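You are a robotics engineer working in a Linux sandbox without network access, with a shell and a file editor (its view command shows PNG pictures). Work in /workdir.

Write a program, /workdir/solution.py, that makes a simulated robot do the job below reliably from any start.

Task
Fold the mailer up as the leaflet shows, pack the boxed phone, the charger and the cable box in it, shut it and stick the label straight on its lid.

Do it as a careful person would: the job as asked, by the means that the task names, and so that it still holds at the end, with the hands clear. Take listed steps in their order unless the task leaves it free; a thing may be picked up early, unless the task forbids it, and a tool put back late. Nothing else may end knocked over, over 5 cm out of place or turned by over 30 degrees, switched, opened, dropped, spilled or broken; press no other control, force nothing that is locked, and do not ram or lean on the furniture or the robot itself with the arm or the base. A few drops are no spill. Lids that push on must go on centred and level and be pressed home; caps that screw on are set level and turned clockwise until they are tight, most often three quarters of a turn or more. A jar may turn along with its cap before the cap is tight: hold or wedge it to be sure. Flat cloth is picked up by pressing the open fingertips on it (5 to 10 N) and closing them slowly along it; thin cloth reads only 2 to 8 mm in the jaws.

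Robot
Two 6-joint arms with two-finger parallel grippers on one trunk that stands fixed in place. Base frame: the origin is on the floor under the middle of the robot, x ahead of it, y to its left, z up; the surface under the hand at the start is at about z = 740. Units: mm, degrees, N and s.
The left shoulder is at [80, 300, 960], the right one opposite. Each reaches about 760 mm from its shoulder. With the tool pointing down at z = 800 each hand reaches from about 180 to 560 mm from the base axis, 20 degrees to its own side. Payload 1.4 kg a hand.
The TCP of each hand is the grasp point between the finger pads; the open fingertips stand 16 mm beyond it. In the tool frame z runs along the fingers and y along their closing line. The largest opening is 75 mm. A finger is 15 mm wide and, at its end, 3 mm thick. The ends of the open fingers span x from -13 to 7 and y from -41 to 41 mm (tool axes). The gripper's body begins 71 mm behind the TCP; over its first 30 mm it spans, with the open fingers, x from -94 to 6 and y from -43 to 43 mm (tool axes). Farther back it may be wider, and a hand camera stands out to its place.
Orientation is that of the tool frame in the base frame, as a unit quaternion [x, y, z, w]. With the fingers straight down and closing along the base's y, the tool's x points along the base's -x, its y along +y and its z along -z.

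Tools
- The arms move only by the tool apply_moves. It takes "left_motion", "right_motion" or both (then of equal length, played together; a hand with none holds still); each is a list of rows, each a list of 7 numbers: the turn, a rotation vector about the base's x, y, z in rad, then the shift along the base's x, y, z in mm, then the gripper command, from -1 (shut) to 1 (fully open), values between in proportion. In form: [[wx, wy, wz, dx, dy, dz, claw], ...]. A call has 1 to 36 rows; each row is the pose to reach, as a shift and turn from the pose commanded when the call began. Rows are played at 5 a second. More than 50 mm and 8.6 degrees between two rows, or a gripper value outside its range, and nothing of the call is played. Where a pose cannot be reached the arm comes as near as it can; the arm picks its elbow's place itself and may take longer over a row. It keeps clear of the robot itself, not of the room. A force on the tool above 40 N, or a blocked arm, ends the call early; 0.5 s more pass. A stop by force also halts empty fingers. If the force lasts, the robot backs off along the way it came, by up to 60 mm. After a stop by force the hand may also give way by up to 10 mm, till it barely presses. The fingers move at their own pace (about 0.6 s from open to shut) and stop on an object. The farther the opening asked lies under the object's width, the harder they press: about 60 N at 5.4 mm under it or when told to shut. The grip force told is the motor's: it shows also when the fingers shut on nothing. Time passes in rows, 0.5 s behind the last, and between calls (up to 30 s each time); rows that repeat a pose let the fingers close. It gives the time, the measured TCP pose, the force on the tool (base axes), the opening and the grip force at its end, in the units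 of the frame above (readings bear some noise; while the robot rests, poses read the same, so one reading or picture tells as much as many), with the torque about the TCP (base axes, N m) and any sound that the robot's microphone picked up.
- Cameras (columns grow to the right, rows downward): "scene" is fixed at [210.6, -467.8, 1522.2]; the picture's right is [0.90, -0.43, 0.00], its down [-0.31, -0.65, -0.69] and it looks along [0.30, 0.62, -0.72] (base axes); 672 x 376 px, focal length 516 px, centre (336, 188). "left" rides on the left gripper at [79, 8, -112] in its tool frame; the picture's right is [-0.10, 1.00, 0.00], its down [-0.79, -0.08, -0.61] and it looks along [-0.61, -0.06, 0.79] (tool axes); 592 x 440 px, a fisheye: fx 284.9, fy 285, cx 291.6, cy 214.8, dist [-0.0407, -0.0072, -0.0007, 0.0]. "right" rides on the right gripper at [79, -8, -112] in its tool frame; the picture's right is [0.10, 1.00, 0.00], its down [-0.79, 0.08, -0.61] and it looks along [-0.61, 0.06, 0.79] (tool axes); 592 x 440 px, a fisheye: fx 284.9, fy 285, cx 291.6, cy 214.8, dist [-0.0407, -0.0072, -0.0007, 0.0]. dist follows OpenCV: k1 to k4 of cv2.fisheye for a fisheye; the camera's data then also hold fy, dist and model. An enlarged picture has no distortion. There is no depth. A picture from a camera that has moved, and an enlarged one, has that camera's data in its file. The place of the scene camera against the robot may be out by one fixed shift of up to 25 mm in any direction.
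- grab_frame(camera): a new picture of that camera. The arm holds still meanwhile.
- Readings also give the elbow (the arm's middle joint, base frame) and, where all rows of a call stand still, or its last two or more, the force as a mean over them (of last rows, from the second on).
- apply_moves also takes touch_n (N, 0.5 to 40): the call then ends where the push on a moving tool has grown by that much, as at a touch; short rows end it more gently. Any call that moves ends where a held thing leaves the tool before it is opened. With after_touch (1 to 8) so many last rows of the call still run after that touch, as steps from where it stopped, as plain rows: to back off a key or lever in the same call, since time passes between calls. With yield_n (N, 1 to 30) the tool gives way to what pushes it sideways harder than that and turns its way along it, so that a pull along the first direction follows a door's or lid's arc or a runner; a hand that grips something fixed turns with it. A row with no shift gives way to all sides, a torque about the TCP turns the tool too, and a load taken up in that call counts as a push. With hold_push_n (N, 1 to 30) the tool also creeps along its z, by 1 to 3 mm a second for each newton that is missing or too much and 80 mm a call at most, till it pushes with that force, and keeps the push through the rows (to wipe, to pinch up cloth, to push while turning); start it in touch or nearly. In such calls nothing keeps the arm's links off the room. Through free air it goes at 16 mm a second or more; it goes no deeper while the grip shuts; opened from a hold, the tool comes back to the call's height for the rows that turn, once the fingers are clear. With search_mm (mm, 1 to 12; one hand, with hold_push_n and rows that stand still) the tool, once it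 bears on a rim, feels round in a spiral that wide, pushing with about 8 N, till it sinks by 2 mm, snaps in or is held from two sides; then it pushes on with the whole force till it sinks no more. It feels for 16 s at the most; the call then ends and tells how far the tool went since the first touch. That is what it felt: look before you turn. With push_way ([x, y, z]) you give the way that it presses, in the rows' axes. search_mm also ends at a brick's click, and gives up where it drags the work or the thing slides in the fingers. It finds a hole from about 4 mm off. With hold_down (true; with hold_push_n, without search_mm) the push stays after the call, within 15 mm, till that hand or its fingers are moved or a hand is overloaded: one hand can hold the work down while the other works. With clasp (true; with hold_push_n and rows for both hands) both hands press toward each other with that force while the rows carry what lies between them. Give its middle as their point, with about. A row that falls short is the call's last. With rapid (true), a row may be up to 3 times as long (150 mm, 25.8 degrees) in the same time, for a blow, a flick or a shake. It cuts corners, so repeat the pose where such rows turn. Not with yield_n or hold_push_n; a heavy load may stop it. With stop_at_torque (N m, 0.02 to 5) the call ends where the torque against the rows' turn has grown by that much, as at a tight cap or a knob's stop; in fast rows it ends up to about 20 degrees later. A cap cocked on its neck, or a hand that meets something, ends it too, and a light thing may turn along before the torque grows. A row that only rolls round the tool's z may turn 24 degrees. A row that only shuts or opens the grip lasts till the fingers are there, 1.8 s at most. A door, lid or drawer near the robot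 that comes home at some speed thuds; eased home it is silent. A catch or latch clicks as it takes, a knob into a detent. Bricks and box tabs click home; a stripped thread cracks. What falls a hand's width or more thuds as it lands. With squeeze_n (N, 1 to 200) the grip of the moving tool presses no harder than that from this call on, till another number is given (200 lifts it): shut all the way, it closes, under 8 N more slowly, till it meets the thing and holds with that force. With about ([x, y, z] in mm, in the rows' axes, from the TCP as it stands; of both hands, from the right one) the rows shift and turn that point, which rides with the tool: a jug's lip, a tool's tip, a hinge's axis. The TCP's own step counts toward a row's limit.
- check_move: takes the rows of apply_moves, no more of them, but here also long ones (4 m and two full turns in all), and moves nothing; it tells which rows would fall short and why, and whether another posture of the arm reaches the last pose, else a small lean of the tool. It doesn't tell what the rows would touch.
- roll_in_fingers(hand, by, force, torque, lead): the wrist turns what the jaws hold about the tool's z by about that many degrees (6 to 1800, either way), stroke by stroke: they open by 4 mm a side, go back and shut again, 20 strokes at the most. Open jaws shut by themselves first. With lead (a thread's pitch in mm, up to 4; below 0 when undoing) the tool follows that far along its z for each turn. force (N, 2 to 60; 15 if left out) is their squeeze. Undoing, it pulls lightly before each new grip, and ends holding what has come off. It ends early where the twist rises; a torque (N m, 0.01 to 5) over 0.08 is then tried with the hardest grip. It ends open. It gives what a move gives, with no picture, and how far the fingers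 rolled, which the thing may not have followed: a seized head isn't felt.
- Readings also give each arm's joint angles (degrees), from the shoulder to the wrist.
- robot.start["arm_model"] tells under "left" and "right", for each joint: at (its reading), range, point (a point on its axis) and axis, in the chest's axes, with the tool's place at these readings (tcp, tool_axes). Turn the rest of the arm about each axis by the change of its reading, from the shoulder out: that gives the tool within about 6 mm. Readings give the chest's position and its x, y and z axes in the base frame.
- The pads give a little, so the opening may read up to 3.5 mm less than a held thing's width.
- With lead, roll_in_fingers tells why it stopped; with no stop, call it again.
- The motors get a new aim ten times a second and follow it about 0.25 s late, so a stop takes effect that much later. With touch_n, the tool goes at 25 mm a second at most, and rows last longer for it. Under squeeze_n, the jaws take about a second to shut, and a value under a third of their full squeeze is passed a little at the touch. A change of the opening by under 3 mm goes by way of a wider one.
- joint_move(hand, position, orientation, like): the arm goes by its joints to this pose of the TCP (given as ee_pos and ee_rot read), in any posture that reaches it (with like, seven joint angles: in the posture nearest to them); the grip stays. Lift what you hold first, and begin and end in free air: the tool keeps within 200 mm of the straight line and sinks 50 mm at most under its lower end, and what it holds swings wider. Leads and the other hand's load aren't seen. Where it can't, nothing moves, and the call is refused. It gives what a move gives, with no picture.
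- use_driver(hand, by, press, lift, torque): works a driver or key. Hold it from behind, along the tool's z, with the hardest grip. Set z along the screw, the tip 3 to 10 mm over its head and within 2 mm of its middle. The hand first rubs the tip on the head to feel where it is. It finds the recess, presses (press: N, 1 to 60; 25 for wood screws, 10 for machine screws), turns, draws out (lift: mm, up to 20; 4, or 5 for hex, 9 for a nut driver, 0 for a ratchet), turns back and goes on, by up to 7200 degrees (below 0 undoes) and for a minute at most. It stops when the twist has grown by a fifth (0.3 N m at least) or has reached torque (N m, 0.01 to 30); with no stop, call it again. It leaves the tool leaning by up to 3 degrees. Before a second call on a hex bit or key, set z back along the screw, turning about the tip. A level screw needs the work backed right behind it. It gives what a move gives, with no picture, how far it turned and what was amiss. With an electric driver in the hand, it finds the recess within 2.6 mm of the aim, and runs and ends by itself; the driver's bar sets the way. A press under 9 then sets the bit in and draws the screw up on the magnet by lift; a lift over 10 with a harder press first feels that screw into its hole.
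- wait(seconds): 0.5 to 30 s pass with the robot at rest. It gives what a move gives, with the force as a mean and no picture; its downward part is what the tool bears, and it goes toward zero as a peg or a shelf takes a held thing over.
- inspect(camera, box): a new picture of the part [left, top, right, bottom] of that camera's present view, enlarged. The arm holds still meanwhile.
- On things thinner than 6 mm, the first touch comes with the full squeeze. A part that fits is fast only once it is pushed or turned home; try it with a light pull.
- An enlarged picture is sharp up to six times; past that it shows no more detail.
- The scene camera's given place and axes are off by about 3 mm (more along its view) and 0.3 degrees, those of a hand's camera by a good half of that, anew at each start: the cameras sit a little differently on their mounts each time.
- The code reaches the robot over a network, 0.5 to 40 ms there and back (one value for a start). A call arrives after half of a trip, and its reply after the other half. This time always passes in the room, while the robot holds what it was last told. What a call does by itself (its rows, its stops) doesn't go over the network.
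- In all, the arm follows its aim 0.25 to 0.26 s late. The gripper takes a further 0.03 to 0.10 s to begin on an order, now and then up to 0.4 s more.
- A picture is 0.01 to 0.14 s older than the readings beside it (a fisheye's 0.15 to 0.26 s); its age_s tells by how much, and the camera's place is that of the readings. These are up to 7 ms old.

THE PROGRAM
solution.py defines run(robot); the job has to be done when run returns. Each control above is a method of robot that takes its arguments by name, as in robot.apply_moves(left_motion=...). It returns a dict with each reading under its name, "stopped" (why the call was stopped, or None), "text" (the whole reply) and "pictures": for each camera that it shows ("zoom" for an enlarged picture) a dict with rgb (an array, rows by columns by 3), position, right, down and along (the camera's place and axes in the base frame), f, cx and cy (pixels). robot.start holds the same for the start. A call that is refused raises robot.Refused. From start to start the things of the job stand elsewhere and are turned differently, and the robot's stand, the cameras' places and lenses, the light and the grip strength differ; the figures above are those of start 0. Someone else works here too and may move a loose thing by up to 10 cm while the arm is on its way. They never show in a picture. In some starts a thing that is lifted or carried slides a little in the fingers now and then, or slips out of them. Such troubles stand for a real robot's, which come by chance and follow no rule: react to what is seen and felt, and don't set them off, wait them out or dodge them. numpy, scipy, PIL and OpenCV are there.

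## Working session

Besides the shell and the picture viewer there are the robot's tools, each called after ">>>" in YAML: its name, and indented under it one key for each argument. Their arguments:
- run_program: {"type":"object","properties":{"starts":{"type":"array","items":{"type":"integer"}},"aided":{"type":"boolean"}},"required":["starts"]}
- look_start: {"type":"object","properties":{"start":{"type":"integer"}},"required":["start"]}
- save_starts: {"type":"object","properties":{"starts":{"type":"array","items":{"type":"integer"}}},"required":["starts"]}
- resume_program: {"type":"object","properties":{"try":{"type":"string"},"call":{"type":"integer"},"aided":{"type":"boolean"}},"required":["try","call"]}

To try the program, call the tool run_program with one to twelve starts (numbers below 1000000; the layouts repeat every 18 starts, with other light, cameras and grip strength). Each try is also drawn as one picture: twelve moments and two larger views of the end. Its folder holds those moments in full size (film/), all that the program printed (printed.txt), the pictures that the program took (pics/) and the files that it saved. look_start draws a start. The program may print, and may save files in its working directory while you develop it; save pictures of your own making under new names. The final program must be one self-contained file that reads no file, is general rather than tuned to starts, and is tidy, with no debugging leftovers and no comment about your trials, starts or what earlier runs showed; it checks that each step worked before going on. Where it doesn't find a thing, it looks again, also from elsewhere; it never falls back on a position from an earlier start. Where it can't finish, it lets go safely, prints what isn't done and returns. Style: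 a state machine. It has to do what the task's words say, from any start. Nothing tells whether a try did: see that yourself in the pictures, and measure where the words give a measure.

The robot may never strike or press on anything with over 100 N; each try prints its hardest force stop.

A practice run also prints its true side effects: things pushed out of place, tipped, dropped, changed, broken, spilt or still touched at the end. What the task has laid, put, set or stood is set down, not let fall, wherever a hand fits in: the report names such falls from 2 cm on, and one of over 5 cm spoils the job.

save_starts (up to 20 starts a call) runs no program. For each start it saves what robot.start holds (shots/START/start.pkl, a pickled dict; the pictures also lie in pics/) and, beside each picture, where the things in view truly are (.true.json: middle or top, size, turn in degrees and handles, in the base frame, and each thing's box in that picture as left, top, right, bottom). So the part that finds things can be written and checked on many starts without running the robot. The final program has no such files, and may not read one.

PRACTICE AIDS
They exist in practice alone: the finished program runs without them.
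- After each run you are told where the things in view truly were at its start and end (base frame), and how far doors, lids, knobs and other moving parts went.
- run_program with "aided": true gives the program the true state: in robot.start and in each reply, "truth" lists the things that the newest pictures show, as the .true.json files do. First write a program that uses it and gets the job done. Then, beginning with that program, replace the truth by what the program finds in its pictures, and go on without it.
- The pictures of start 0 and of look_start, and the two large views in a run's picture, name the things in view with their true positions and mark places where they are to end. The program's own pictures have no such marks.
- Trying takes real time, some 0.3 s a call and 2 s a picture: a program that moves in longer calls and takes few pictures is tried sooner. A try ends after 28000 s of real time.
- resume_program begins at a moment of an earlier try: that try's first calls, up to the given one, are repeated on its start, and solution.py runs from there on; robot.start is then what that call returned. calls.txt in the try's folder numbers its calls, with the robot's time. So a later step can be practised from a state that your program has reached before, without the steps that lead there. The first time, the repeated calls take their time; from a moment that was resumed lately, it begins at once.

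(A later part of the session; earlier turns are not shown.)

```bash
cd /workdir; cat src/e_rig.py src/c_room.py
```

```text
# ---------------------------------------------------------------- moving and looking

class Trouble(Exception):
    """A step did not go as planned."""


class Stop:
    """A pose on a hand's way, with the opening of its fingers and the force and torque (N mm) at their tip.
    shape gives the hinge angles that will have changed by then, touch the panels and things that it may touch."""

    def __init__(self, T, grip=0.0, press=(0, 0, 0), shape=None, touch=(), torque=(0, 0, 0)):
        self.T, self.grip, self.shape, self.touch = T, grip, shape or {}, touch
        self.press, self.torque = vec(*press), vec(*torque)

    @property
    def load(self):
        """What the press and the torque do, in N m, over a radian of turn and a degree's worth of shift."""
        return np.concatenate([self.torque, np.degrees(self.press)]) / 1000


def tip_at(p, R, tip=TIP):
    """Tool pose with orientation R that puts the tool point tip at p."""
    return pose(p - R @ tip, R)


class Rig:
    """Moves the hands to true poses, making up for the joints' offsets and friction, and takes the pictures."""

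    def __init__(self, robot):
        self.robot = robot
        self.arms = {hand: Arm(robot.start, hand) for hand in HANDS}
        self.world = World(self.arms)
        self.goal = {hand: None for hand in HANDS}
        self.heard = ""
        self.busy = set()                                   # hands that hold or press something
        self.boxes = {"crossbar": CROSSBAR}                 # what stands about: its pose and half size
        self.clutter = []                                   # things of unknown shape: their top, a map of the distance from them
        self.known = collections.defaultdict(list)          # what searches for ways have found before
        self.rng = np.random.default_rng(0)

    def here(self, hand):
        return self.goal[hand] or Stop(self.world.tool(hand), self.arms[hand].grip)

    def posture(self, hand, stops=None):
        stops = stops or [Stop(self.world.tool(hand), self.arms[hand].opening)]
        return Posture(self.arms[hand], self.arms[hand].solve(np.array([s.T for s in stops])), [s.grip for s in stops])

    def commanded(self, hand, stops):
        """The postures that the robot is told to take for these stops. It keeps these clear of itself, not the true ones."""
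        return Posture(self.arms[hand], np.array([self.aim(hand, stop)[1] for stop in stops]), [stop.grip for stop in stops])

    def aim(self, hand, stop):
        """True joint angles at a stop, and their command: less the offsets, plus what the weight and the press take."""
        arm = self.arms[hand]
        q = arm.solve(stop.T)
        torque = stop.load @ arm.jacobian(q, apply(stop.T, TIP)) if stop.load.any() else 0
        return q, q - self.world.offset(hand) + SAG + np.degrees(torque / STIFFNESS)

    def rate(self, hand, stops, clouds):
        """Cost of a way for a hand, by its margins to the joints' limits and to all but the other arm; its posture.
        clouds keeps the mailer's shapes from one call to the next."""
        posture = self.posture(hand, stops)
        cost = shortfall(self.arms[hand].margin(posture.q - self.world.offset(hand)), 3, 15)
        cost += PROHIBITIVE * (np.abs(np.diff(posture.q, axis=0)) > 100).any()
        if cost >= PROHIBITIVE:
            return cost + 3 * PROHIBITIVE, posture
        cost += shortfall(posture.from_table(self.world.table), 4, 10)
        for name, box in self.boxes.items():
            clear = [name not in stop.touch for stop in stops]
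            if any(clear):
                cost += shortfall(posture.from_box(*box)[clear], 6, 25)
        cost += sum(shortfall(posture.from_clutter(*layer), 5, 25) for layer in self.clutter)
        if cost >= PROHIBITIVE:
            return cost + PROHIBITIVE, posture
        gaps = []
        for k, stop in enumerate(stops):
            key = tuple(sorted(stop.shape.items())), tuple(stop.touch)
            if key not in clouds:
                clouds[key] = card_cloud(self.world.frames(**stop.shape), stop.touch)
            gaps.append(posture.from_cloud(clouds[key], slice(k, k + 1)))
        return cost + shortfall(gaps, -3, 10), posture

    def make_room(self, hand, stops):
        """Take the other hand aside if it is in the way of these stops, unless it is at work."""
        other = OTHER[hand]
        if other not in self.busy and self.posture(hand, stops).from_arm(self.posture(other)).min() < 25:
            self.park(other)

    def park(self, hand):
        self.fly(hand, Stop(pose((320, 290 * SIDE[hand], 930), DOWN), self.arms[hand].grip))

    def travel(self, hand, stops):
        """Take a hand to the first of its stops, with room for all of them."""
        self.make_room(hand, stops)
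        self.fly(hand, stops[0])

    def fly(self, hand, stop, speed=260.0):
        """Take a hand through free air to a stop, round whatever is in the way."""
        arm, other = self.arms[hand], self.posture(OTHER[hand])
        told = Posture(self.arms[OTHER[hand]], self.arms[OTHER[hand]].command, other.opening[0])
        cloud, offset = card_cloud(self.world.frames()), self.world.offset(hand)
        start, goal, opening = arm.solve(self.here(hand).T), arm.solve(stop.T), max(stop.grip, arm.grip)
        if np.abs(goal - start).max() < 0.2 and stop.grip == arm.grip:
            return

        def room(q):
            posture = Posture(arm, q, opening)
            gaps = [posture.from_box(*box) for box in self.boxes.values()] + [posture.from_clutter(*layer) for layer in self.clutter]
            gaps += [posture.from_arm(other), Posture(arm, q - offset, opening).from_arm(told) - 20]
            return np.array([*gaps, posture.from_table(self.world.table, True), posture.from_cloud(cloud)]), posture
        at_ends, ends = room(np.array([start, goal]))

        def between(a, b, step):
            P = Posture(arm, np.array([a, (a + b) / 2, b]), opening).points
            length = np.linalg.norm(np.diff(P, axis=0), axis=-1).sum(0).max()
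            return np.linspace(a, b, int(max(length / step, np.abs(b - a).max() / 7)) + 2)[1:]

        def free(a, b):
            q = between(a, b, 14)
            for part in (q[1::4], np.delete(q, np.s_[1::4], 0)):
                if len(part):
                    gaps, posture = room(part)
                    away = np.linalg.norm(posture.T[:, None, :3, 3] - ends.T[:, :3, 3], axis=-1)
                    if (gaps < np.minimum((at_ends[:, None] - 2 + 0.15 * away).min(-1), 22)).any():
                        return False
            return True
        low, high = np.maximum(arm.low, (-90, -60, 30, -90, 20, -120)) + offset + 4, np.minimum(arm.high, 160) + offset - 4
        path = find_path(start, goal, free, low, high, self.rng)
        if path is None:
            raise Trouble(f"there is no free way for the {hand} hand")
        q = np.concatenate([between(a, b, speed / 5) for a, b in zip([start] + path, path)])
        self.follow({hand: [Stop(T, stop.grip) for T in arm.forward(q)]})
        if arm.checks < 4:
            arm.checks += 1
            arm.command = arm.command + (arm.q + SAG + FRICTION * arm.way - arm.command) / arm.checks

    def densify(self, hand, stops, speed):
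        """The stops joined by straight lines of the fingertip, in steps of one row."""
        rows, last = [], self.here(hand)
        for stop in stops:
            A, B = last.T @ pose(TIP), stop.T @ pose(TIP)
            distance, angle = gap(A, B)
            needs = distance * 5 / speed, angle / 7, abs(stop.grip - last.grip) / 20, np.linalg.norm(stop.press - last.press) / 2.6
            count = max(1, int(np.ceil(max(needs) - 0.05)))
            for f in np.arange(1, count + 1) / count:
                rows.append(Stop(blend(A, B, f) @ pose(-TIP), last.grip + (stop.grip - last.grip) * f,
                                 last.press + (stop.press - last.press) * f, torque=last.torque + (stop.torque - last.torque) * f))
            last = stop
        return rows

    def commands(self, hand, rows):
        """Joint commands for the rows: ahead of the wanted angles by the friction, and by what the press takes."""
        arm, offset = self.arms[hand], self.world.offset(hand)
        way, q, out = arm.way.copy(), self.world.true_joints(hand, arm.q, arm.way), []
        if self.goal[hand] is not None and self.goal[hand].load.any():
            q = arm.solve(self.goal[hand].T)
        turned_at = q.copy()
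        for row in rows:
            q, command = self.aim(hand, row)
            if arm.margin(q - offset) < -2:
                raise Trouble(f"the {hand} arm cannot reach {row.T[:3, 3].round()}")
            moving = np.abs(q - turned_at) > 0.12
            way = np.where(moving, np.sign(q - turned_at), way)
            turned_at = np.where(moving, q, turned_at)
            out.append((np.clip(command + (FRICTION + LASH) * way, arm.low + 0.3, arm.high - 0.3), row.grip, way))
        return out

    def move(self, speed=150.0, hold=1, **stops):
        """Take each hand named through its stops, at speed mm a second."""
        self.follow({hand: self.densify(hand, way, speed) for hand, way in stops.items()}, hold)

    def go(self, hand, stops, speed=100.0, hold=1, **options):
        self.follow({hand: self.densify(hand, stops, speed)}, hold, **options)

    def follow(self, rows, hold=1, **options):
        plans = {hand: self.commands(hand, rows[hand]) for hand in rows}
        for hand in rows:
            self.goal[hand] = rows[hand][-1]
        self.play(plans, hold, **options)

    def give(self, hand):
        """How far the joints give, in degrees, under a newton at the fingertip; how far the tip goes for a degree."""
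        arm = self.arms[hand]
        J = arm.jacobian(arm.q, apply(arm.reading, TIP))[3:]
        return np.degrees(np.degrees(J.T) / 1000 / STIFFNESS[:, None]), J

    def felt(self, hand):
        """The force with which the fingertip presses, from how far the joints trail their command."""
        arm, doubt = self.arms[hand], vec(0.15, 0.35, 0.35, 0.25, 0.2, 0.2)
        trail = arm.command - arm.q - SAG - FRICTION * arm.way
        return np.linalg.lstsq(self.give(hand)[0] / doubt[:, None], trail / doubt, rcond=None)[0]

    def force_for(self, hand, shift):
        """The force that moves the fingertip so far."""
        give, J = self.give(hand)
        return np.linalg.solve(J @ give + 0.3 * np.eye(3), shift)

    def settle(self, hand, tolerance=1.2, tries=4):
        """Creep, joint by joint, until the fingertip is where the last move aimed it. Returns how far off it stays."""
        arm, goal = self.arms[hand], self.goal[hand].T
        for attempt in range(tries + 1):
            now = self.world.tool(hand)
            error = np.concatenate([turn_of(goal[:3, :3] @ now[:3, :3].T), apply(goal, TIP) - apply(now, TIP)])
            if np.linalg.norm(error[3:]) < tolerance or attempt == tries:
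                return np.linalg.norm(error[3:])
            weights = vec(0.5, 0.5, 0.5, 1, 1, 1)
            J = arm.jacobian(arm.q, apply(now, TIP)) * weights[:, None]
            best = None
            for flips in itertools.product((1, -1), repeat=6):
                way = np.where(arm.way == 0, 1, arm.way) * flips
                step, miss = nnls(np.vstack([J * way, 0.3 * np.eye(6)]), np.concatenate([error * weights, np.zeros(6)]))
                cost = miss + 0.5 * FRICTION @ (np.array(flips) < 0)
                if best is None or cost < best[0]:
                    best = cost, step * way
            step = np.where(np.abs(best[1]) > 0.02, best[1], 0)
            way = np.where(step == 0, arm.way, np.sign(step))
            command = np.where(way == arm.way, arm.command, arm.q + SAG + FRICTION * way) + step
            self.play({hand: [(command, arm.grip, way)]}, 1)

    def play(self, plans, hold=1, **options):
        """Send joint commands (angles, opening, way of each joint) as rows of poses, split where a row is too long."""
        length = max(map(len, plans.values())) + hold
        plans = {hand: plan + plan[-1:] * (length - len(plan)) for hand, plan in plans.items()}
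        last = {hand: self.arms[hand].command for hand in plans}
        rows = []
        for k in range(length):
            count = 1
            for hand, plan in plans.items():
                distance, angle = gap(self.arms[hand].forward(last[hand]), self.arms[hand].forward(plan[k][0]))
                count = max(count, int(max(distance / 47, angle / 8.1)) + 1)
            for f in np.arange(1, count + 1) / count:
                rows.append({hand: (last[hand] + (plan[k][0] - last[hand]) * f, *plan[k][1:]) for hand, plan in plans.items()})
            last = {hand: plan[k][0] for hand, plan in plans.items()}
        for first in range(0, len(rows), 36):
            self.send(rows[first:first + 36], options)

    def send(self, rows, options):
        motions = {}
        for hand in rows[0]:
            arm = self.arms[hand]
            start = arm.forward(arm.command)
            motions[hand + "_motion"] = []
            for row in rows:
                T = arm.forward(row[hand][0])
                step = [*np.radians(turn_of(T[:3, :3] @ start[:3, :3].T)), *(T[:3, 3] - start[:3, 3])]
                motions[hand + "_motion"].append([float(x) for x in (*step, np.clip(row[hand][1] / 37.5 - 1, -1, 1))])
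        reply = self.robot.apply_moves(**motions, **options)
        self.take(reply)
        missed, goals = [float(mm) for mm in re.findall(r"short by ([\d.]+) mm", reply["text"])], dict(self.goal)
        short = max(missed, default=0) > 15
        for hand, (command, grip, way) in rows[-1].items():
            arm = self.arms[hand]
            arm.command, arm.grip, arm.way, arm.checks = command, grip, way, 0 if missed else arm.checks
            if short:
                arm.command, self.goal[hand] = arm.q + SAG + FRICTION * way, None
        if reply["stopped"]:                        # which makes both arms forget their commands
            self.take(self.robot.wait(seconds=0.5))
            kept = {hand: [(arm.command, arm.grip, arm.way)] for hand, arm in self.arms.items() if hand in self.busy}
            for hand, arm in self.arms.items():
                arm.command, arm.checks, self.goal[hand] = arm.q.copy(), 0, None
            if "left the tool" in reply["stopped"] and not any(self.arms[hand].load for hand in rows[0]):
                left = rows[min(int(re.search(r"row (\d+)", reply["stopped"])[1]), len(rows)) - 1:]
                self.goal = {hand: goals[hand] if hand in kept or hand in rows[0] else None for hand in HANDS}
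                return self.play(kept | {hand: [row[hand] for row in left] for hand in rows[0]}, 0, **options)
        if reply["stopped"] or short:
            raise Trouble(f"the move was stopped: {reply['stopped'] or 'out of reach'}")

    def take(self, reply):
        for hand, arm in self.arms.items():
            before = arm.q
            arm.read(reply)
            if np.abs(arm.q - before).max() > 0.25:
                self.world.drift(hand, np.linalg.norm(arm.q - before))
        self.heard += " ".join(line for line in reply["text"].splitlines() if "sound" in line or "heard" in line)

    def view(self, camera, pic=None):
        """A picture of a camera, with the places of both grippers and arms as that camera's own data have them."""
        pic = pic or self.robot.grab_frame(camera=camera)["pictures"][camera]
        world = self.world
        if camera == "scene":
            D = inverse(twist(world.x[World.SCENE], pic["position"]))
        else:
            D = self.arms[camera].reading @ inverse(world.tool(camera))
        hands = [(D @ world.tool(hand), self.arms[hand].opening) for hand in HANDS]
        balls = [(apply(D, centre), radius) for hand in HANDS if hand != camera
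                 for centre, radius in zip(self.posture(hand).balls[0], BALL_SIZE)]
        if camera == "scene":
            return View(camera, pic, hands, balls)
        arm = self.arms[camera]
        view = View(camera, pic, hands, balls, arm.q.copy(), arm.way.copy())
        if arm.opening < 0.4 and camera not in self.busy and len(world.tip_marks[camera]) < 9:
            world.tip_marks[camera] += [mark for mark in [view.tip_mark(arm.reading)] if mark is not None]
        return view

    def close_up(self, centre, radius):
        """An enlarged picture of the scene camera round a point."""
        pic = self.robot.start["pictures"]["scene"]
        height, width = pic["rgb"].shape[:2]
        half = min(pic["f"] * radius / np.linalg.norm(centre - pic["position"]), height / 2) * vec(width / height, 1)
        middle = np.clip(project(centre, pic)[0], half, vec(width, height) - half)
        reply = self.robot.inspect(camera="scene", box=[int(x) for x in (*(middle - half), *(middle + half))])
        return self.view("scene", reply["pictures"]["zoom"])

# ---------------------------------------------------------------- keeping clear

DEPTHS = vec(0, 25, 56, 73, 87)                     # along a finger, from its end
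HEELS = vec(-5, -28, -57, -94, -94)                 # tool x of its sloping edge there
THICKNESS = vec(1.8, 5.5, 18, 26, 26)
CORNERS = vec(*itertools.product((-1, 1), (-1, 0, 1), (-1, 1)))
CROSSBAR = pose((0, 0, 861)), vec(156, 460, 35)
CELL = 5.0                                          # of the maps of the table
TABLE_GRID = np.stack(np.meshgrid(np.arange(100, 900, CELL), np.arange(-680, 680, CELL), [0.0], indexing="ij"), -1)[:, :, 0]


def cells(P):
    return ((P[..., :2] - TABLE_GRID[0, 0, :2]) / CELL)[..., ::-1].astype(np.float32)


def on_map(image, P):
    """The values of a map of the table under a two-dimensional array of points."""
    return cv2.remap(image, cells(P), None, cv2.INTER_LINEAR, borderMode=cv2.BORDER_REPLICATE)


def box_distance(P, centre, half):
    d = np.abs(P - centre) - half
    return np.sqrt((np.maximum(d, 0) ** 2).sum(-1)) + np.minimum(d.max(-1), 0)


def gripper_distance(P, opening):
    """Distance of points, given in the tool frame, from the gripper; below 0 within it."""
    x, y, z = P[..., 0], np.abs(P[..., 1]), P[..., 2]
    depth, across = 16 - z, y - opening / 2
    sideways = np.maximum(x - 7, 0.72 * (np.interp(depth, DEPTHS, HEELS) - x))
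    outward = np.maximum(-across, 0.95 * (across - np.interp(depth, DEPTHS, THICKNESS)))
    lengthwise = np.maximum(-depth, depth - 87)
    parts = [(sideways, outward, lengthwise), (np.abs(x + 43.5) - 50.5, y - 46, np.abs(z + 84) - 18),
             (np.hypot(x + 44, y) - 31, np.abs(z + 150) - 50, -99), (np.abs(x - 45) - 50, y - 20, np.abs(z + 112) - 16)]
    best = np.inf
    for a, b, c in parts:
        outside = np.sqrt(np.maximum(a, 0) ** 2 + np.maximum(b, 0) ** 2 + np.maximum(c, 0) ** 2)
        best = np.minimum(best, outside + np.minimum(np.maximum(np.maximum(a, b), c), 0))
    return best


def gripper_points():
    """Points on the gripper, fingertips first, and how far each moves along y for a millimetre of opening."""
    rows = []
    for depth in (0, 20, 38, 56, 73, 87):
        heel, thick = np.interp(depth, DEPTHS, HEELS), np.interp(depth, DEPTHS, THICKNESS)
        rows += [(x, s * thick, 16 - depth, s / 2) for s in (1, -1) for x in np.linspace(heel, 7, 2 + depth // 30)]
    rows += [(x, y, z, 0) for x in (-94, -44, 7) for y in (-46, 0, 46) for z in (-66, -101)]
    rows += [(x, y, z, 0) for x in (35, 65, 95) for y in (-20, 20) for z in (-96, -128)]
    rows = np.array(rows, float)
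    return rows[:, :3], np.outer(rows[:, 3], (0, 1, 0))


GRIPPER_AT, GRIPPER_OPENS = gripper_points()
TIPS = 4
# Balls round the arm: the joint that each rides behind, its place from that joint with the arm upright, its radius.
BALLS = [(1, 0, 0, 90, 45), (1, 0, 0, 180, 42), (2, 0, 0, 0, 52), (2, -60, 0, 55, 50), (2, -60, 0, 120, 36),
         (2, -60, 0, 180, 36), (3, 0, 0, 0, 44), (3, -35, 0, 35, 38), (3, 0, 0, 74, 42), (3, -45, 0, 74, 36),
         (3, -75, 0, 74, 36)]
BALL_JOINT, BALL_AT, BALL_SIZE = np.array(BALLS)[:, 0], np.array(BALLS, float)[:, 1:4], vec(*np.array(BALLS)[:, 4], 36)


def card_points(step=8.0):
    """Points all over each panel, in the middle of the card."""
    points = {}
    for name, panel in PANELS.items():
        poly = panel["poly"]
        grid = np.mgrid[poly[:, 0].min():poly[:, 0].max():step, poly[:, 1].min():poly[:, 1].max():step].reshape(2, -1).T
        rim = [np.linspace(a, b, int(np.linalg.norm(b - a) / 6) + 1, endpoint=False) for a, b in zip(poly, np.roll(poly, -1, 0))]
        P = np.concatenate([grid[inside(poly, grid)], *rim])
        points[name] = np.column_stack([P, np.zeros(len(P))])
    return points


CARD_POINTS = card_points()


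def card_cloud(frames, skip=()):
    return np.concatenate([apply(frames[name], CARD_POINTS[name]) for name in NAMES if name not in skip] or [np.zeros((1, 3))])


class Posture:
    """An arm and its gripper at a series of true joint angles."""

    def __init__(self, arm, q, opening):
        self.arm, self.q = arm, np.atleast_2d(q)
        self.opening = np.broadcast_to(np.asarray(opening, float), len(self.q))[:, None]
        self.T, joints, turns = arm.chain(self.q)
        self.points = self.outward(GRIPPER_AT + GRIPPER_OPENS * self.opening[..., None])
        if arm.load:
            self.points = np.concatenate([self.points, self.outward(apply(arm.load[0], CORNERS * arm.load[1])[None])], 1)
        balls = joints[:, BALL_JOINT] + np.einsum("nkij,kj->nki", turns[:, BALL_JOINT], BALL_AT)
        self.balls = np.concatenate([balls, self.outward(vec(-44, 0, -130)[None, None])], 1)

    def outward(self, P):
        return P @ self.T[:, :3, :3].transpose(0, 2, 1) + self.T[:, None, :3, 3]

    def distance(self, P, pick=slice(None)):
        """From the gripper, at each pose, to each of the points."""
        P = (P - self.T[pick, None, :3, 3]) @ self.T[pick, :3, :3]
        gaps = gripper_distance(P, self.opening[pick])
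        if self.arm.load:
            T, half = self.arm.load
            return np.minimum(gaps, box_distance((P - T[:3, 3]) @ T[:3, :3], 0, half))
        return gaps

    def least(self, distance):
        return np.minimum(distance(self.points).min(1), (distance(self.balls) - BALL_SIZE).min(1))

    def from_box(self, T, half):
        return self.least(lambda P: box_distance((P - T[:3, 3]) @ T[:3, :3], 0, half))

    def from_clutter(self, top, distances):
        return self.least(lambda P: np.hypot(on_map(distances, P), np.maximum(P[..., 2] - top, 0)))

    def from_table(self, z, tips=False):
        return np.minimum(self.points[:, 0 if tips else TIPS:, 2].min(1), (self.balls[..., 2] - BALL_SIZE).min(1)) - z

    def from_cloud(self, P, pick=slice(None)):
        balls = np.linalg.norm(self.balls[pick, 6:, None] - P[::7], axis=-1).min(2) - BALL_SIZE[6:]
        return np.minimum(self.distance(P, pick).min(1), balls.min(1)) - HALF_CARD

    def from_arm(self, other):
        gaps = (np.linalg.norm(self.balls[:, :, None] - other.balls[:, None], axis=-1) - BALL_SIZE - BALL_SIZE[:, None]).min((1, 2))
        for a, b in ((self, other), (other, self)):
            gaps = np.minimum(gaps, np.minimum(a.distance(b.points).min(1), (a.distance(b.balls) - BALL_SIZE).min(1)))
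        return gaps


def shortfall(value, least, good):
    """Cost of a margin: nothing from good on, growing below that, prohibitive under least."""
    value = np.min(value)
    return 4 * (max(good - value, 0) / (good - least)) ** 2 + (PROHIBITIVE + least - value if value < least else 0)


PROHIBITIVE = 100.0


def search(cost, bounds, rng, count, rival=np.inf, known=()):
    """Random search within bounds, beside points known from before, narrowed round the best finds unless these are far
    worse than a rival's cost. cost(x) gives a cost and a result; the best such pair is returned, and its x."""
    low, high = np.array(bounds, float).T
    found = []
    for spread, keep in ((None, 0), (0.18, 6), (0.09, 4), (0.04, 2)):
        if spread is None:
            tried = np.array([*known, *rng.uniform(low, high, (count, len(low)))])
        elif found[0][0] > rival + 2 * PROHIBITIVE:
            break
        else:
            seeds = np.array([x for _, _, x in found[:keep]])
            tried = seeds[rng.integers(keep, size=count // 2)] + rng.normal(size=(count // 2, len(low))) * spread * (high - low)
        found += [(*cost(x), x) for x in np.clip(tried, low, high)]
        found.sort(key=lambda item: item[0])
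    return found[0]


def find_path(start, goal, free, low, high, rng):
    """Joint angles to pass through from start to goal, by two growing trees. free(a, b) tests a straight piece."""
    if free(start, goal):
        return [goal]
    trees = [[(start, None)], [(goal, None)]]
    for attempt in range(600):
        grown, other = trees[attempt % 2], trees[1 - attempt % 2]
        aim = np.clip(start + (goal - start) * rng.uniform() + rng.normal(size=6) * vec(20, 20, 20, 25, 25, 35), low, high)
        near = min(grown, key=lambda node: np.linalg.norm(node[0] - aim))
        aim = near[0] + (aim - near[0]) * min(1, rng.uniform(10, 40) / np.linalg.norm(aim - near[0]))
        if not free(near[0], aim):
            continue
        grown.append((aim, near))
        link = min(other, key=lambda node: np.linalg.norm(node[0] - aim))
        if free(aim, link[0]):
            halves = []
            for node in (grown[-1], link):
                halves.append([])
                while node:
                    halves[-1].append(node[0])
                    node = node[1]
            first, second = halves[::-1] if attempt % 2 else halves
            path, k = first[::-1] + second, 0
            while k < len(path) - 2:
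                if free(path[k], path[k + 2]):
                    del path[k + 1]
                else:
                    k += 1
            return path[1:]
    return None
```

```bash
cd /workdir; cat src/h_pack.py src/i_shut.py src/j_label.py; cat dbg.py
```

```text
# ---------------------------------------------------------------- packing

# Where the foot of each of the goods is to stand in the mailer, long side along u.
BERTHS = {"phone": (0, 4, 1.5), "cable box": (25, 4, 21.5), "charger": (-44, 4, 21.5)}


class Packer(Hands):
    """The handgrips that put the goods into the mailer."""

    def packing_way(self, name):
        size, foot = 2 * HALF_SIZE[name], BERTHS[name]

        def build(flip, lean, about):
            G = self.rig.boxes[name][0]
            P = self.world.mailer @ pose(vec(*foot) + UP * size[2] / 2, yaw_turn(90 if about > 0 else -90))
            R = axes(-leaning(vec(0, 1, 0), lean, UP, 0), (flip, 0, 0))
            L = on_toe(vec(0, -6 * np.tan(np.radians(lean)), 4 - size[2] / 2), R)
            wide, loose = min(size[0] + 30, 75), size[0] + 9
            take, put = Stop(G @ L, wide, touch=(name,)), Stop(P @ L, size[0], touch=("base", *GOODS))
            return (lean / 20) ** 2, [shifted(take, 60 * UP), take, shifted(take, 85 * UP, size[0]), shifted(put, 70 * UP), put,
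                                      shifted(put, 0, loose), shifted(put, 70 * UP, loose)]
        return self.best_way(build, [(-50, 50), (-1, 1)], count=40)

    def take(self, way, name):
        rig, hand, arm = self.rig, way.hand, self.rig.arms[way.hand]
        above, take, lifted = way.build()[:3]
        rig.go(hand, [shifted(take, 8 * UP)], 110)
        rig.go(hand, [take], 40)
        rig.follow({hand: [shifted(take, 0, 0)]}, 5, squeeze_n=40)
        G, half = rig.boxes[name]
        arm.load = inverse(take.T) @ G, half
        rig.go(hand, [shifted(lifted, 0, 0)], 110)

    def put(self, way, name):
        rig, hand, arm = self.rig, way.hand, self.rig.arms[way.hand]
        put, loose, clear = way.build()[4:]
        rig.go(hand, [shifted(put, 45 * UP, 0)], 80)
        rig.settle(hand, 1.5, 2)
        rig.go(hand, [shifted(put, 6 * UP, 0)], 70)
        rig.go(hand, [shifted(put, -2 * UP, 0)], 15)
        rig.boxes[name], arm.load = (put.T @ arm.load[0], arm.load[1]), None
        rig.follow({hand: [shifted(loose, -2 * UP)]}, 3, squeeze_n=200)
        rig.go(hand, [clear], 110)

# ---------------------------------------------------------------- shutting

class Closer(Folder):
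    """The handgrips that fold the lid's wings and flap and shut the mailer."""

    def clamp_plan(self, bend=None):
        """What holds the open lid by its flap. With bend, it goes on to fold the flap so far, the lid leaning back."""
        world = self.world

        def build(flip, u, lean):
            def stop(lid, flap, grip=0):
                shape = {"lid": lid, "flap": flap}
                frames = world.frames(**shape)
                T = frames["flap"] @ tip_at(vec(u, 246, 0), axes((np.tan(np.radians(lean)), -1, 0), flip * UP))
                (crease, axis), moment = hinge_line(frames, "flap"), crease_moment("flap", 0, flap)
                force, arm = frames["lid"][:3, :3] @ vec(0, -6, -moment / 100), crease - apply(T, TIP)
                return Stop(T, grip, force, shape, ("lid", "flap"), axis * moment + cross(arm - axis * (arm @ axis), force))
            shut = stop(-12, 102 - world.angles["back"])
            round_it = Stop(shut.T, 70, touch=shut.touch)
            stops = [shifted(round_it, 55), round_it, shut]
            if bend:
                loose = stop(-15, crease_rest(bend) + 4)
                loose = Stop(loose.T, 30, shape=loose.shape, touch=loose.touch)
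                stops += [stop(*step) for step in ((-20, 40), (-25, 62), (-25, 84), (-25, bend))] + [loose, shifted(loose, 60)]
            return (u / 40) ** 2 + (lean / 30) ** 2, stops
        return build, [(-45, 45), (-42, 42)]

    def bend(self, way, seconds):
        rig, hand = self.rig, way.hand
        *stops, loose, clear = way.build()[3:]
        rig.make_room(hand, stops)
        rig.go(hand, stops, 60)
        self.pause(seconds)
        rig.go(hand, [shifted(stops[-2], 0), shifted(loose, 0, 0), loose, clear], 90)
        rig.busy.discard(hand)
        self.holding = None
        for name, angle in loose.shape.items():
            self.world.expect(name, angle, 8)

    def wing_plan(self, end):
        s = SIGN[end]
        return self.push_plan("wing" + end, "wing" + end, ((134.8 * s, 170), (134.8 * s, 198)), 143, 16)

    # Tucking in: the angle of the lid from the table behind, the flap's, and the hand's lean toward the front.
    TUCK = [(90, 70, 0), (107, 78, 0), (122, 90, 0), (133, 106, 5), (143, 119, 19), (152, 121, 28), (160, 116, 30)]

    def tuck_plan(self):
        """What shuts the lid: one fingertip draws it down by the flap till the other comes to lie on it; the two bend
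        the flap between them and guide it in behind the front wall, and the second presses the lid home."""
        world = self.world

        def build(flip, u, high, low):
            M, wall, stops = world.mailer, world.angles["back"], []

            def orientation(lid, lean):
                aside = np.interp(lid, (95, 135), (high, low))
                return turn(M[:3, 0] * lean) @ axes(-leaning(M[:3, 0], aside, UP, 0), flip * M[:3, 1])

            def stop(lid, flap, lean):
                shape = {"back": max(wall, 88), "lid": lid - max(wall, 88), "flap": flap} if stops else {}
                frames, R = world.frames(**shape), orientation(lid, lean)
                p, normal = apply(frames["flap"], (u, 259, -HALF_CARD)), frames["lid"][:3, 2]
                grip = (apply(frames["lid"], (u, 200, -HALF_CARD)) - p) @ normal / (flip * R[:, 1] @ normal) if lid > 120 else 44
                press = np.interp(lid, (60, 120), (1, 3)) * -UP + np.interp(lid, (115, 145), (0, 3.5)) * M[:3, 1]
                return Stop(on_toe(p, R, -flip * grip / 2), grip, press, shape, ("lid", "flap", "front"))

            def on_lid(lid, flap, v, force):
                shape = {"back": 90, "lid": lid - 90, "flap": flap}
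                T = on_toe(apply(world.frames(**shape)["lid"], (u, v, -HALF_CARD)), orientation(lid, 0), flip * 30)
                return Stop(T, 60, -force * UP, shape, ("lid", "flap", "front"))
            for step in [(wall + world.angles["lid"], world.angles["flap"], 0)] + self.TUCK:
                stops.append(stop(*step))
            stops += [on_lid(165, 100, 198, 3), on_lid(172, 95, 202, 4), on_lid(181, 90, 205, 8)]
            return (u / 30) ** 2 + (high / 40) ** 2 + (low / 15) ** 2, [shifted(stops[0], 45), shifted(stops[0], 10)] + stops + [shifted(stops[-1], 70)]
        return build, [(-30, 30), (-45, 45), (-35, 35)]

    def backstop_way(self, work):
        """A way to stand shut fingers on the table behind the mailer, in line with the push of a way of work."""
        M = self.world.mailer
        line, shape = apply(inverse(M), apply(work.stops[-5].T, TIP))[0], work.stops[0].shape

        def build(flip, u, aside, behind, roll):
            M = self.world.mailer
            R = axes(-leaning(M[:3, 0], aside, M[:3, 1], behind), flip * polar(roll))
            down = Stop(on_toe(apply(M, (line + u, 61, -HALF_CARD)), R), 0, -self.HOLD_FORCE * UP, shape, ("back", "base"))
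            low = apply(inverse(M) @ down.T, GRIPPER_AT[:16])
            cost = shortfall((low[TIPS:, 1] - 0.06 * low[TIPS:, 2]).min() - low[:TIPS, 1].min(), -2, 2)
            down.T[:3, 3] += M[:3, 1] * (55 - low[:TIPS, 1].min())
            behind_it = shifted(down, 17 * M[:3, 1] + 8 * UP)
            return cost + (u / 12) ** 2, [shifted(behind_it, 70), behind_it, down]
        return self.best_way(build, [(-20, 20), (-58, 58), (0, 35), (-90, 90)], [OTHER[work.hand]],
                             lambda way: self.crowding(work, way), 120)

    def back_up(self, way):
        above, behind, down = way.build()
        self.rig.travel(way.hand, [above, behind, down])
        self.rig.go(way.hand, [behind], 90)
        self.land(way.hand, down)
        self.grasped(way.hand)

    def draw_lid(self, way):
        """Draw the lid forward and keep it there, which leaves room behind the mailer."""
        above, ready, *stops = way.build()[:5]
        self.rig.go(way.hand, [ready, shifted(stops[0], 0)] + stops[1:], 60)
        for name, angle in stops[-1].shape.items():
            self.world.expect(name, angle, 8)
        self.rig.busy.add(way.hand)

    def tuck(self, way):
        rig, hand = self.rig, way.hand
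        *stops, clear = way.build()[5:]
        self.steer(hand, stops[:-3], 8)
        rig.go(hand, stops[-3:], 40)
        self.pause(6)
        rig.go(hand, [shifted(stops[-1], 0), shifted(stops[-1], 15 * UP)], 20)
        rig.go(hand, [clear], 90)
        rig.busy.discard(hand)
        for name, angle in clear.shape.items():
            self.world.expect(name, angle, 4)

# ---------------------------------------------------------------- the label

LABEL = vec(30, 42, 0)                              # half size
LABEL_PLACE = 20.0                                  # its middle on the lid, along u


class Labeller(Hands):
    """The handgrips that take the label from its feeder and stick it on."""

    DEPTH = 13.0

    def on_label(self, L, flip, slant, bend, shift=(0, 0, 0), grip=0, touch=()):
        """The stop that pinches the near end of a label at L, bent up by an angle, with the fingers slanted across it."""
        B = L[:3, :3] @ turn((-bend, 0, 0))
        tip = vec(-8 * np.sin(np.radians(slant)), self.DEPTH - LABEL[1], 0) + shift
        return Stop(tip_at(apply(L, tip), B @ axes(polar(90 - slant), flip * UP)), grip, touch=touch)

    def place(self, end):
        """Where the label is to lie, its near end toward the front (end 1) or the back."""
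        lid = apply(inverse(self.world.mailer), apply(self.world.frames()["lid"], (0, 172, -HALF_CARD)))
        return self.world.mailer @ pose(vec(LABEL_PLACE, 1, lid[2]), yaw_turn(90 - 90 * end))

    def laying_way(self, hand, flip, slant):
        def build(end, bend):
            P, sine = self.place(end), np.sin(np.radians(bend))
            first = vec(0, 71 * (1 - np.cos(np.radians(bend + 5))), 71 * sine + 6)
            steps = [first + 25 * UP, first, first * (0, 0.35, 0.55), vec(0, 0.5, 4 + 6 * sine)]
            stops = [self.on_label(P, flip, slant, bend, shift, touch=("lid", "flap")) for shift in steps]
            return ((bend - 15) / 14) ** 2, stops + [shifted(stops[-1], 50, 20)]
        return self.best_way(build, [(8, 55)], [hand], count=8)

    def taking_way(self, hands=HANDS):
        """A way to peel the label off its feeder, with a grip that also serves to lay it on the lid."""
        laying = {}

        def build(flip, slant, bend):
            L, slant = self.rig.boxes["label"][0], 15 * round(slant / 15)
            steps = [(bend, (0, 0, 0)), (max(bend, 35), (0, 8, 20)), (max(bend, 45), (0, 24, 55)), (max(bend, 40), (0, 20, 85))]
            shut, *peeled = [self.on_label(L, flip, slant, *step, touch=("label", "feeder")) for step in steps]
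            shut.key = flip, slant
            return (slant / 60) ** 2 + ((bend - 20) / 25) ** 2, [shifted(shut, 45, 32), shifted(shut, 0, 32), shut] + peeled

        def beside(way):
            key = way.hand, *way.stops[2].key
            if way.cost < PROHIBITIVE and key not in laying:
                laying[key] = self.laying_way(*key)
            return laying[key].cost if key in laying else PROHIBITIVE
        way = self.best_way(build, [(-80, 80), (0, 55)], hands, beside, 30)
        return way, laying.get((way.hand, *way.stops[2].key))

    def take(self, way):
        rig, hand, arm = self.rig, way.hand, self.rig.arms[way.hand]
        ready, round_it, shut, *peeled = way.build()
        rig.go(hand, [round_it], 50)
        rig.settle(hand, 1.5, 2)
        rig.follow({hand: [shut]}, 5, squeeze_n=200)
        rig.go(hand, peeled, 25)
        del rig.boxes["label"]

    def pressing_way(self, places, hands, beside=None, grip=0):
        """A way to press fingertips on the label at places in its own frame."""
        def build(flip, a, b, roll):
            P = self.place(1)
            R = axes(-leaning(P[:3, 0], a, P[:3, 1], b), flip * P[:3, :3] @ polar(roll))
            stops = []
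            for place in places:
                down = Stop(on_toe(apply(P, (*place, 0)), R), grip, -6 * UP, touch=("lid", "flap", "wingL", "wingR"))
                stops += [shifted(down, 12 * UP), down, shifted(down, 12 * UP)]
            return (a * a + b * b) / 1600, [shifted(stops[0], 50)] + stops
        return self.best_way(build, [(-45, 45), (-20, 20), (-90, 90)], hands, beside, 40)
from core import *
import core, pickle, json, os, glob, time
np.set_printoptions(precision=1,suppress=True,linewidth=170)
TN={'front wall':'front','back wall':'back','lid':'lid','tuck flap':'flap'}
for n,e in (('right','R'),('left','L')):
    TN.update({f'{n} front ear':'front ear'+e,f'{n} back ear':'back ear'+e,f'{n} lid wing':'wing'+e,f'{n} outer wall':'outer'+e,f'{n} wall top':'top'+e,f'{n} inner wall':'inner'+e})
def draw(pic,frames,scale=1):
    im=cv2.resize(pic['rgb'][...,::-1],None,fx=scale,fy=scale,interpolation=cv2.INTER_CUBIC)
    _,Q,X,kind=visible_edges(frames,pic['position'])
    for p,k in zip(project(Q,pic),kind):
        if np.abs(p).max()<2000: cv2.circle(im,(int((p[0]+.5)*scale*4-2),int((p[1]+.5)*scale*4-2)),3,[(0,0,255),(0,255,0),(255,0,0)][k],-1,cv2.LINE_AA,2)
    return im
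class Spy:
    """wraps robot: keeps the newest truth, counts calls"""
    def __init__(s,robot,n=0,start=None):
        s.r=robot; s.start=start or robot.start; s.Refused=robot.Refused; s.truth={}; s.fresh={}; s.n=n; s.note(robot.start); s.last=robot.start
    def note(s,r):
        t=r.get('truth')
        if t is None: return
        if isinstance(t,dict): t=t['things']
        s.fresh={x['name']:x for x in t}; s.truth.update(s.fresh)
    def __getattr__(s,k):
        f=getattr(s.r,k)
        def g(**kw):
            r=f(**kw); s.n+=1; s.note(r)
            if 'clock' in r: s.last=r
            if r.get('stopped'): print('STOPPED',s.n,r['stopped'])
            ex=[l for l in r['text'].splitlines() if not l.startswith(('left_','right_','left joints','right joints','chest','clock','taken','stops so far','stopped in')) and 'times; it has' not in l]
            if ex and k in('apply_moves','wait'): print('TEXT',s.n,ex)
            return r
        return g
    def angles(s,fresh=True): return {TN[n[7:]]:round(t['now']) for n,t in (s.fresh if fresh else s.truth).items() if n[7:] in TN}
    def mailer(s):
        m=s.truth['mailer']; return [int(x) for x in (*m['centre'],m['yaw'],m['tilt'])]
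def tip(rig,h): return apply(inverse(rig.world.mailer),apply(rig.world.tool(h),TIP))
def lean(az,tilt,roll=0): return yaw_turn(az)@turn([0,-tilt,0])@yaw_turn(roll)@DOWN
def short(A): return ' '.join(f"{k.replace('front ear','fe').replace('back ear','be')}={v:.0f}" for k,v in A.items() if abs(v)>1.5)
SKIP=('shapes','send','line','log','robot','rig','world','arms','eyes','folder','packer','closer','labeller')
def parts(job): return {'job':job,'rig':job.rig,'world':job.rig.world,**job.rig.arms,**{k:v for k,v in vars(job).items() if k in('eyes','folder','packer','closer','labeller')}}
def checkpoint(job,tag=''):
    r=job.rig.robot; os.makedirs('/workdir/ck',exist_ok=True)
    rep=job.rig.robot.wait(seconds=0.5); job.rig.take(rep)
    def ok(v):
        try: pickle.dumps(v); return True
        except Exception: return False
    st={n:{k:v for k,v in vars(o).items() if k not in SKIP and ok(v)} for n,o in parts(job).items()}
    key=np.array([rep['clock'],*rep['left_ee_pos'],*rep['right_ee_pos']])
    start={k:v for k,v in r.start.items() if k!='pictures'}; start['pictures']={c:{**p,'rgb':p['rgb'] if c=='scene' else None} for c,p in r.start['pictures'].items()}
    pickle.dump((st,r.n,r.truth,start),open('/workdir/ck/'+'_'.join(f'{x:.2f}' for x in key)+'.pkl','wb')); print(f'== CK {tag} call {r.n} t={rep["clock"]:.0f} cpu={time.process_time():.0f}')
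def restore(robot,path=None):
    s=robot.start
    if path is None:
        if s['clock']<0.01: return Job(Spy(robot)),False
        key=np.array([s['clock'],*s['left_ee_pos'],*s['right_ee_pos']])
        fs=glob.glob('/workdir/ck/*.pkl'); d=[np.abs(np.array([float(x) for x in os.path.basename(f)[:-4].split('_')])-key).sum() for f in fs]
        path=fs[int(np.argmin(d))]
        if min(d)>2: print('restore mismatch',min(d))
    st,n,truth,start=pickle.load(open(path,'rb'))
    spy=Spy(robot,n,start); spy.truth={**truth,**spy.truth}; job=Job(spy)
    for name,o in parts(job).items(): vars(o).update(st.get(name,{}))
    return job,True
def truth_boxes(rig,T=None):
    T=T or rig.robot.truth
    for n,k in (('boxed phone','phone'),('charger','charger'),('cable box','cable box')):
        t=T[n]; rig.boxes[k]=pose(t['centre'],yaw_turn(t['yaw'])),vec(*t['size'])/2
    t=T['label']; L=pose([*t['centre'][:2],740+40],yaw_turn(t['yaw']))
    rig.boxes['feeder']=L@pose((0,41,-2.5)),vec(60,59,37.5); rig.boxes['label']=L@pose((0,0,35)),vec(30,42,1)
    far=card_cloud(panel_frames(rig.world.mailer,{}))[:,0].max()
    rig.boxes['leaflet']=pose(vec(far+25,0,740),turn([0,-50,0]))@pose((200,0,-10)),vec(200,300,10)
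def calibrate(job):
    rig=job.rig; robot=rig.robot; w=rig.world
    m=robot.truth['mailer']; w.x[30:33]=[m['yaw'],*m['centre'][:2]]
    vs=[rig.view(c,robot.start['pictures'][c]) for c in ('left','right','scene')]
    for v in vs: w.aim(v,8 if v.camera!='scene' else 2)
    v=vs[2]; w.x[27:30]=cross(np.radians(v.rest[:3]),w.mailer[:3,3]-v.raw['position']); v.rest[:]=0
    f,s=w.fit(vs,(12,8,5,3,2,2))
    c=apply(w.mailer,(0,30,0))*[1,1,0]+[10,0,0]
    for tilt,roll,p in ((25,50,(0,120,860)),(20,-40,(-40,110,850)),(30,0,(20,90,840))):
        rig.move(200,**{h:[Stop(pose(c+vec(*p)*[1,SIDE[h],1],lean(-35*SIDE[h],tilt,roll*SIDE[h])),0)] for h in HANDS})
        vs=[rig.view(c) for c in HANDS]
        for v in vs: w.aim(v,3)
        f,s=w.fit(vs)
    print('cal',f.sum(),s.sum(),w.x[30:34],robot.mailer())
    truth_boxes(rig)
NV=[0]
def report(job,tag,views=None,sync=False):
    """take pictures, print truth against the estimate; sync: adopt the truth"""
    rig=job.rig; r=rig.robot; w=rig.world; A={}; vs=[]
    for c in views or ('scene',):
        vs.append(rig.close_up(apply(w.mailer,(0,30,50)),150) if c=='scene' else rig.view(c)); A.update(r.angles())
    print(f'{tag} #{r.n} true: {short(A)} {r.mailer()} L{tip(rig,"left")} R{tip(rig,"right")}')
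    for v in vs: v.maps=v.colour=None
    NV[0]+=1; pickle.dump((w.x.copy(),w.P.copy(),vs,r.angles(False),A,r.mailer(),r.start['arm_model']),open(f'look_{r.n:03d}.pkl','wb'))
    if sync:
        for k,v in A.items(): w.expect(k,v,1)
        m=r.mailer()
        if abs(m[0]-w.x[31])>5 or abs(m[1]-w.x[32])>5 or abs(wrap(m[3]-w.x[30]))>2: print('  mailer moved',w.x[30:33])
    return A
Stop.torque=np.zeros(3)
def logged(job):
    """one line per move into log.txt"""
    rig=job.rig; r=rig.robot; w=rig.world; out=open('log.txt','w',buffering=1)
    def line(hands):
        M=inverse(w.mailer); fr=sys._getframe(2); names=[]
        while fr and fr.f_code.co_name!='run':
            if fr.f_code.co_name not in('send','play','follow','go','move','take'): names.append(fr.f_code.co_name)
            fr=fr.f_back
        s=f'{r.n} t{r.last.get("clock",0):.0f} {"<".join(names[:2])}'
        for h in HANDS:
            a=rig.arms[h]; g=rig.goal[h]
            if h in hands or (g is not None and g.load.any()):
                t=tip(rig,h); e=t-apply(M,apply(g.T,TIP)) if g is not None else vec(0,0,0)
                s+=f' {h[0].upper()}{t} e{e} felt{(M[:3,:3]@rig.felt(h)).round().astype(int)} F{np.linalg.norm(a.force):.0f}'
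                if a.opening>0.3: s+=f' o{a.opening:.1f}/{r.last.get(h+"_gripper_force",0):.0f}'
        out.write(' '.join((s+f' | {short(r.angles())} m{r.mailer()[:2]}{r.mailer()[3:]}').split()).replace('[ ','[')+'\n')
    real=rig.send
    def send(rows,options):
        try: real(rows,options)
        finally: line(rows[0])
    rig.send=send; rig.log=lambda *a:out.write(' '.join(map(str,a))+'\n'); rig.line=lambda:line(())
import sys
_restore=restore
def restore(robot,path=None):
    job,resumed=_restore(robot,path); logged(job); return job,resumed
def snap(w,v,tag):
    if v is not None: cv2.imwrite(f'fit_{tag}.png',draw(w.pic(v),w.frames(),2))
def desc(w,way):
    M=inverse(w.mailer); out=[]
    for T in way.posture.T[[1,-1]]:
        L=M@T; b=-L[:3,2]; out.append(f'tip{apply(L,TIP).round()} az{heading(b):.0f} tilt{np.degrees(np.arccos(b[2])):.0f} x{L[:3,0]}')
    return ' '.join((f'{way.hand} {way.cost:.1f} '+' -> '.join(out)).split())
def refit(job,hand,loose=(2,6)):
    w=job.world; v=job.rig.view(hand); m=job.rig.robot.mailer()
    if 'mailer' in job.rig.robot.fresh and not getattr(job,'dry',0) and np.hypot(m[0]-w.x[31],m[1]-w.x[32])>12: print('  SYNC mailer',m,w.x[30:33]); w.x[30:33]=m[3],m[0],m[1]
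    w.loosen(*loose); w.fit([v]); snap(w,v,job.rig.robot.n)
    if v is not None: job.rig.log('fit',w.x[30:34],short(w.angles),'| true',short(job.rig.robot.angles()))
def do_push(job,name,plans,sec,keep=False,hands=HANDS):
    f=job.folder; rig=job.rig; w=job.world
    c,work,hold=min((f.two_handed(*f.push_plan(name,*p),hands) for p in plans),key=lambda r:r[0])
    if c>=100:
        for p in plans:
            for h in hands: why(job,f.best_way(*f.push_plan(name,*p),[h]))
        raise Trouble('no way')
    print(name,round(c,1),desc(w,work),'\n  hold',desc(w,hold).split('->')[1])
    f.hold(hold); rig.travel(work.hand,work.stops); refit(job,work.hand,(1,3)); f.push(work,name,sec)
    if not keep: f.release()
    return work
def why(job,way):
    rig=job.rig; w=job.world; P=way.posture; a=rig.arms[way.hand]; q=P.q-w.offset(way.hand)
    print('   ',desc(w,way)); print('    margin',a.margin(q).round(),'worst q',q[np.argmin(a.margin(q))].round(),'table',P.from_table(w.table).min().round(),{n:int(P.from_box(*b).min()) for n,b in rig.boxes.items() if P.from_box(*b).min()<25})
    out=[]
    for k,s in enumerate(way.stops):
        g={n:P.from_cloud(apply(w.frames(**s.shape)[n],CARD_POINTS[n]),slice(k,k+1))[0] for n in NAMES if n not in s.touch}; n=min(g,key=g.get); out.append(f'{n}:{g[n]:.0f}')
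    print('    card',*out)

def do_roll(job,e):
    f=job.folder; rig=job.rig; w=job.world; h={'L':'left','R':'right'}[e]
    work=f.best_way(*f.roll_plan(e),[h]); hold=f.best_way(*f.pinch_plan(e),[OTHER[h]],lambda way:f.crowding(work,way),30)
    print('roll',e,desc(w,work),'\n  hold',desc(w,hold).split('->')[0],f.crowding(work,hold))
    if work.cost+hold.cost>100: why(job,work); why(job,hold); raise Trouble('no way')
    rig.travel(hold.hand,hold.stops); refit(job,hold.hand,(1,3)); f.pinch(hold)
    rig.travel(h,work.stops); refit(job,h,(1,3)); f.roll(work,e); f.release()

def do_side(job,e,steps='fbnr',to=None):
    f=job.folder; rig=job.rig; w=job.world; h={'L':'left','R':'right'}[e]; s=SIGN[e]
    if to:
        keep=w.x[30:33].copy(); w.x[30:33]=to; roll=f.best_way(*f.roll_plan(e),[h]); hold=f.best_way(*f.pinch_plan(e),[OTHER[h]],lambda way:f.crowding(roll,way),30); print(f.crowding(roll,hold)); w.x[30:33]=keep
        rig.travel(hold.hand,hold.build()); refit(job,hold.hand,(1,3)); f.pinch(hold); f.slide(*to)
    if f.holding: hold=Way(f.holding,None,[rig.here(f.holding)],rig.posture(f.holding,[rig.here(f.holding)]*2),0); roll=f.best_way(*f.roll_plan(e),[h],lambda way:f.crowding(way,hold))
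    else: roll=f.best_way(*f.roll_plan(e),[h]); hold=f.best_way(*f.pinch_plan(e),[OTHER[h]],lambda way:f.crowding(roll,way),30)
    print('roll',e,desc(w,roll),'\n  hold',desc(w,hold).split('->')[0],f.crowding(roll,hold))
    if roll.cost+hold.cost>100: why(job,roll); why(job,hold); raise Trouble('no way')
    if not f.holding: rig.travel(hold.hand,hold.stops); refit(job,hold.hand,(1,3)); f.pinch(hold)
    def push(name,plans,sec):
        way=min((f.best_way(*f.push_plan(name,*p),[h],lambda way:f.crowding(way,hold),150) for p in plans),key=lambda way:way.cost)
        print(name,desc(w,way),f.crowding(way,hold))
        if way.cost>100: why(job,way); raise Trouble('no way')
        rig.travel(h,way.stops); refit(job,h,(1,3)); f.push(way,name,sec); report(job,name,(h,),sync=True)
    n='back ear'+e
    if 'b' in steps: push(n,[(n,((146.3*s,72),(146.3*s,90)),146,16,None,None,8)],6)
    n='front ear'+e
    if 'f' in steps: push(n,[(n,((146.3*s,-72),(146.3*s,-95)),146,16),(n,((128*s,-108),(138*s,-108)),146,22)],6)
    if 'n' in steps: push('back',[('back',((93*s,90),(93*s,108)),93,14)],1)
    if 'f' in steps: checkpoint(job,'ears')
    if 'r' in steps:
        rig.travel(h,roll.stops); refit(job,h,(1,3)); f.roll(roll,e); f.release()
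def do_wings(job):
    c=job.closer; rig=job.rig; w=job.world
    for e,h,bend in (('L','left',None),('R','right',106)):
        n='wing'+e; work=c.best_way(*c.wing_plan(e),[h],None,100); hold=c.best_way(*c.clamp_plan(bend),[OTHER[h]],lambda way:c.crowding(work,way.part(0,3)),40)
        print(n,desc(w,work),'\n  hold',desc(w,hold),c.crowding(work,hold.part(0,3)))
        if work.cost+hold.cost>100: why(job,work); why(job,hold); raise Trouble('no way')
        rig.travel(hold.hand,hold.stops[:3]); refit(job,hold.hand,(1,3)); c.pinch(hold)
        rig.travel(h,work.build()); refit(job,h,(1,3)); c.push(work,n,6); report(job,n,(h,),sync=True)
        if bend: c.bend(hold,2)
        else: c.release()
    report(job,'flap',sync=True)
def do_tuck(job,hands=HANDS):
    c=job.closer; rig=job.rig; w=job.world
    cost,work,hold=c.two_handed(*c.tuck_plan(),hands,(4,None),c.backstop_way)
    print('tuck',cost,desc(w,work),[round(s.grip) for s in work.stops],'\n  hold',desc(w,hold))
    if cost>100: why(job,work); why(job,hold); raise Trouble('no way')
    rig.travel(work.hand,work.stops); refit(job,work.hand,(1,3)); c.draw_lid(work); c.back_up(hold); report(job,'drawn',(work.hand,)); c.tuck(work); c.release(); report(job,'tucked',(work.hand,'scene'),sync=True)
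```

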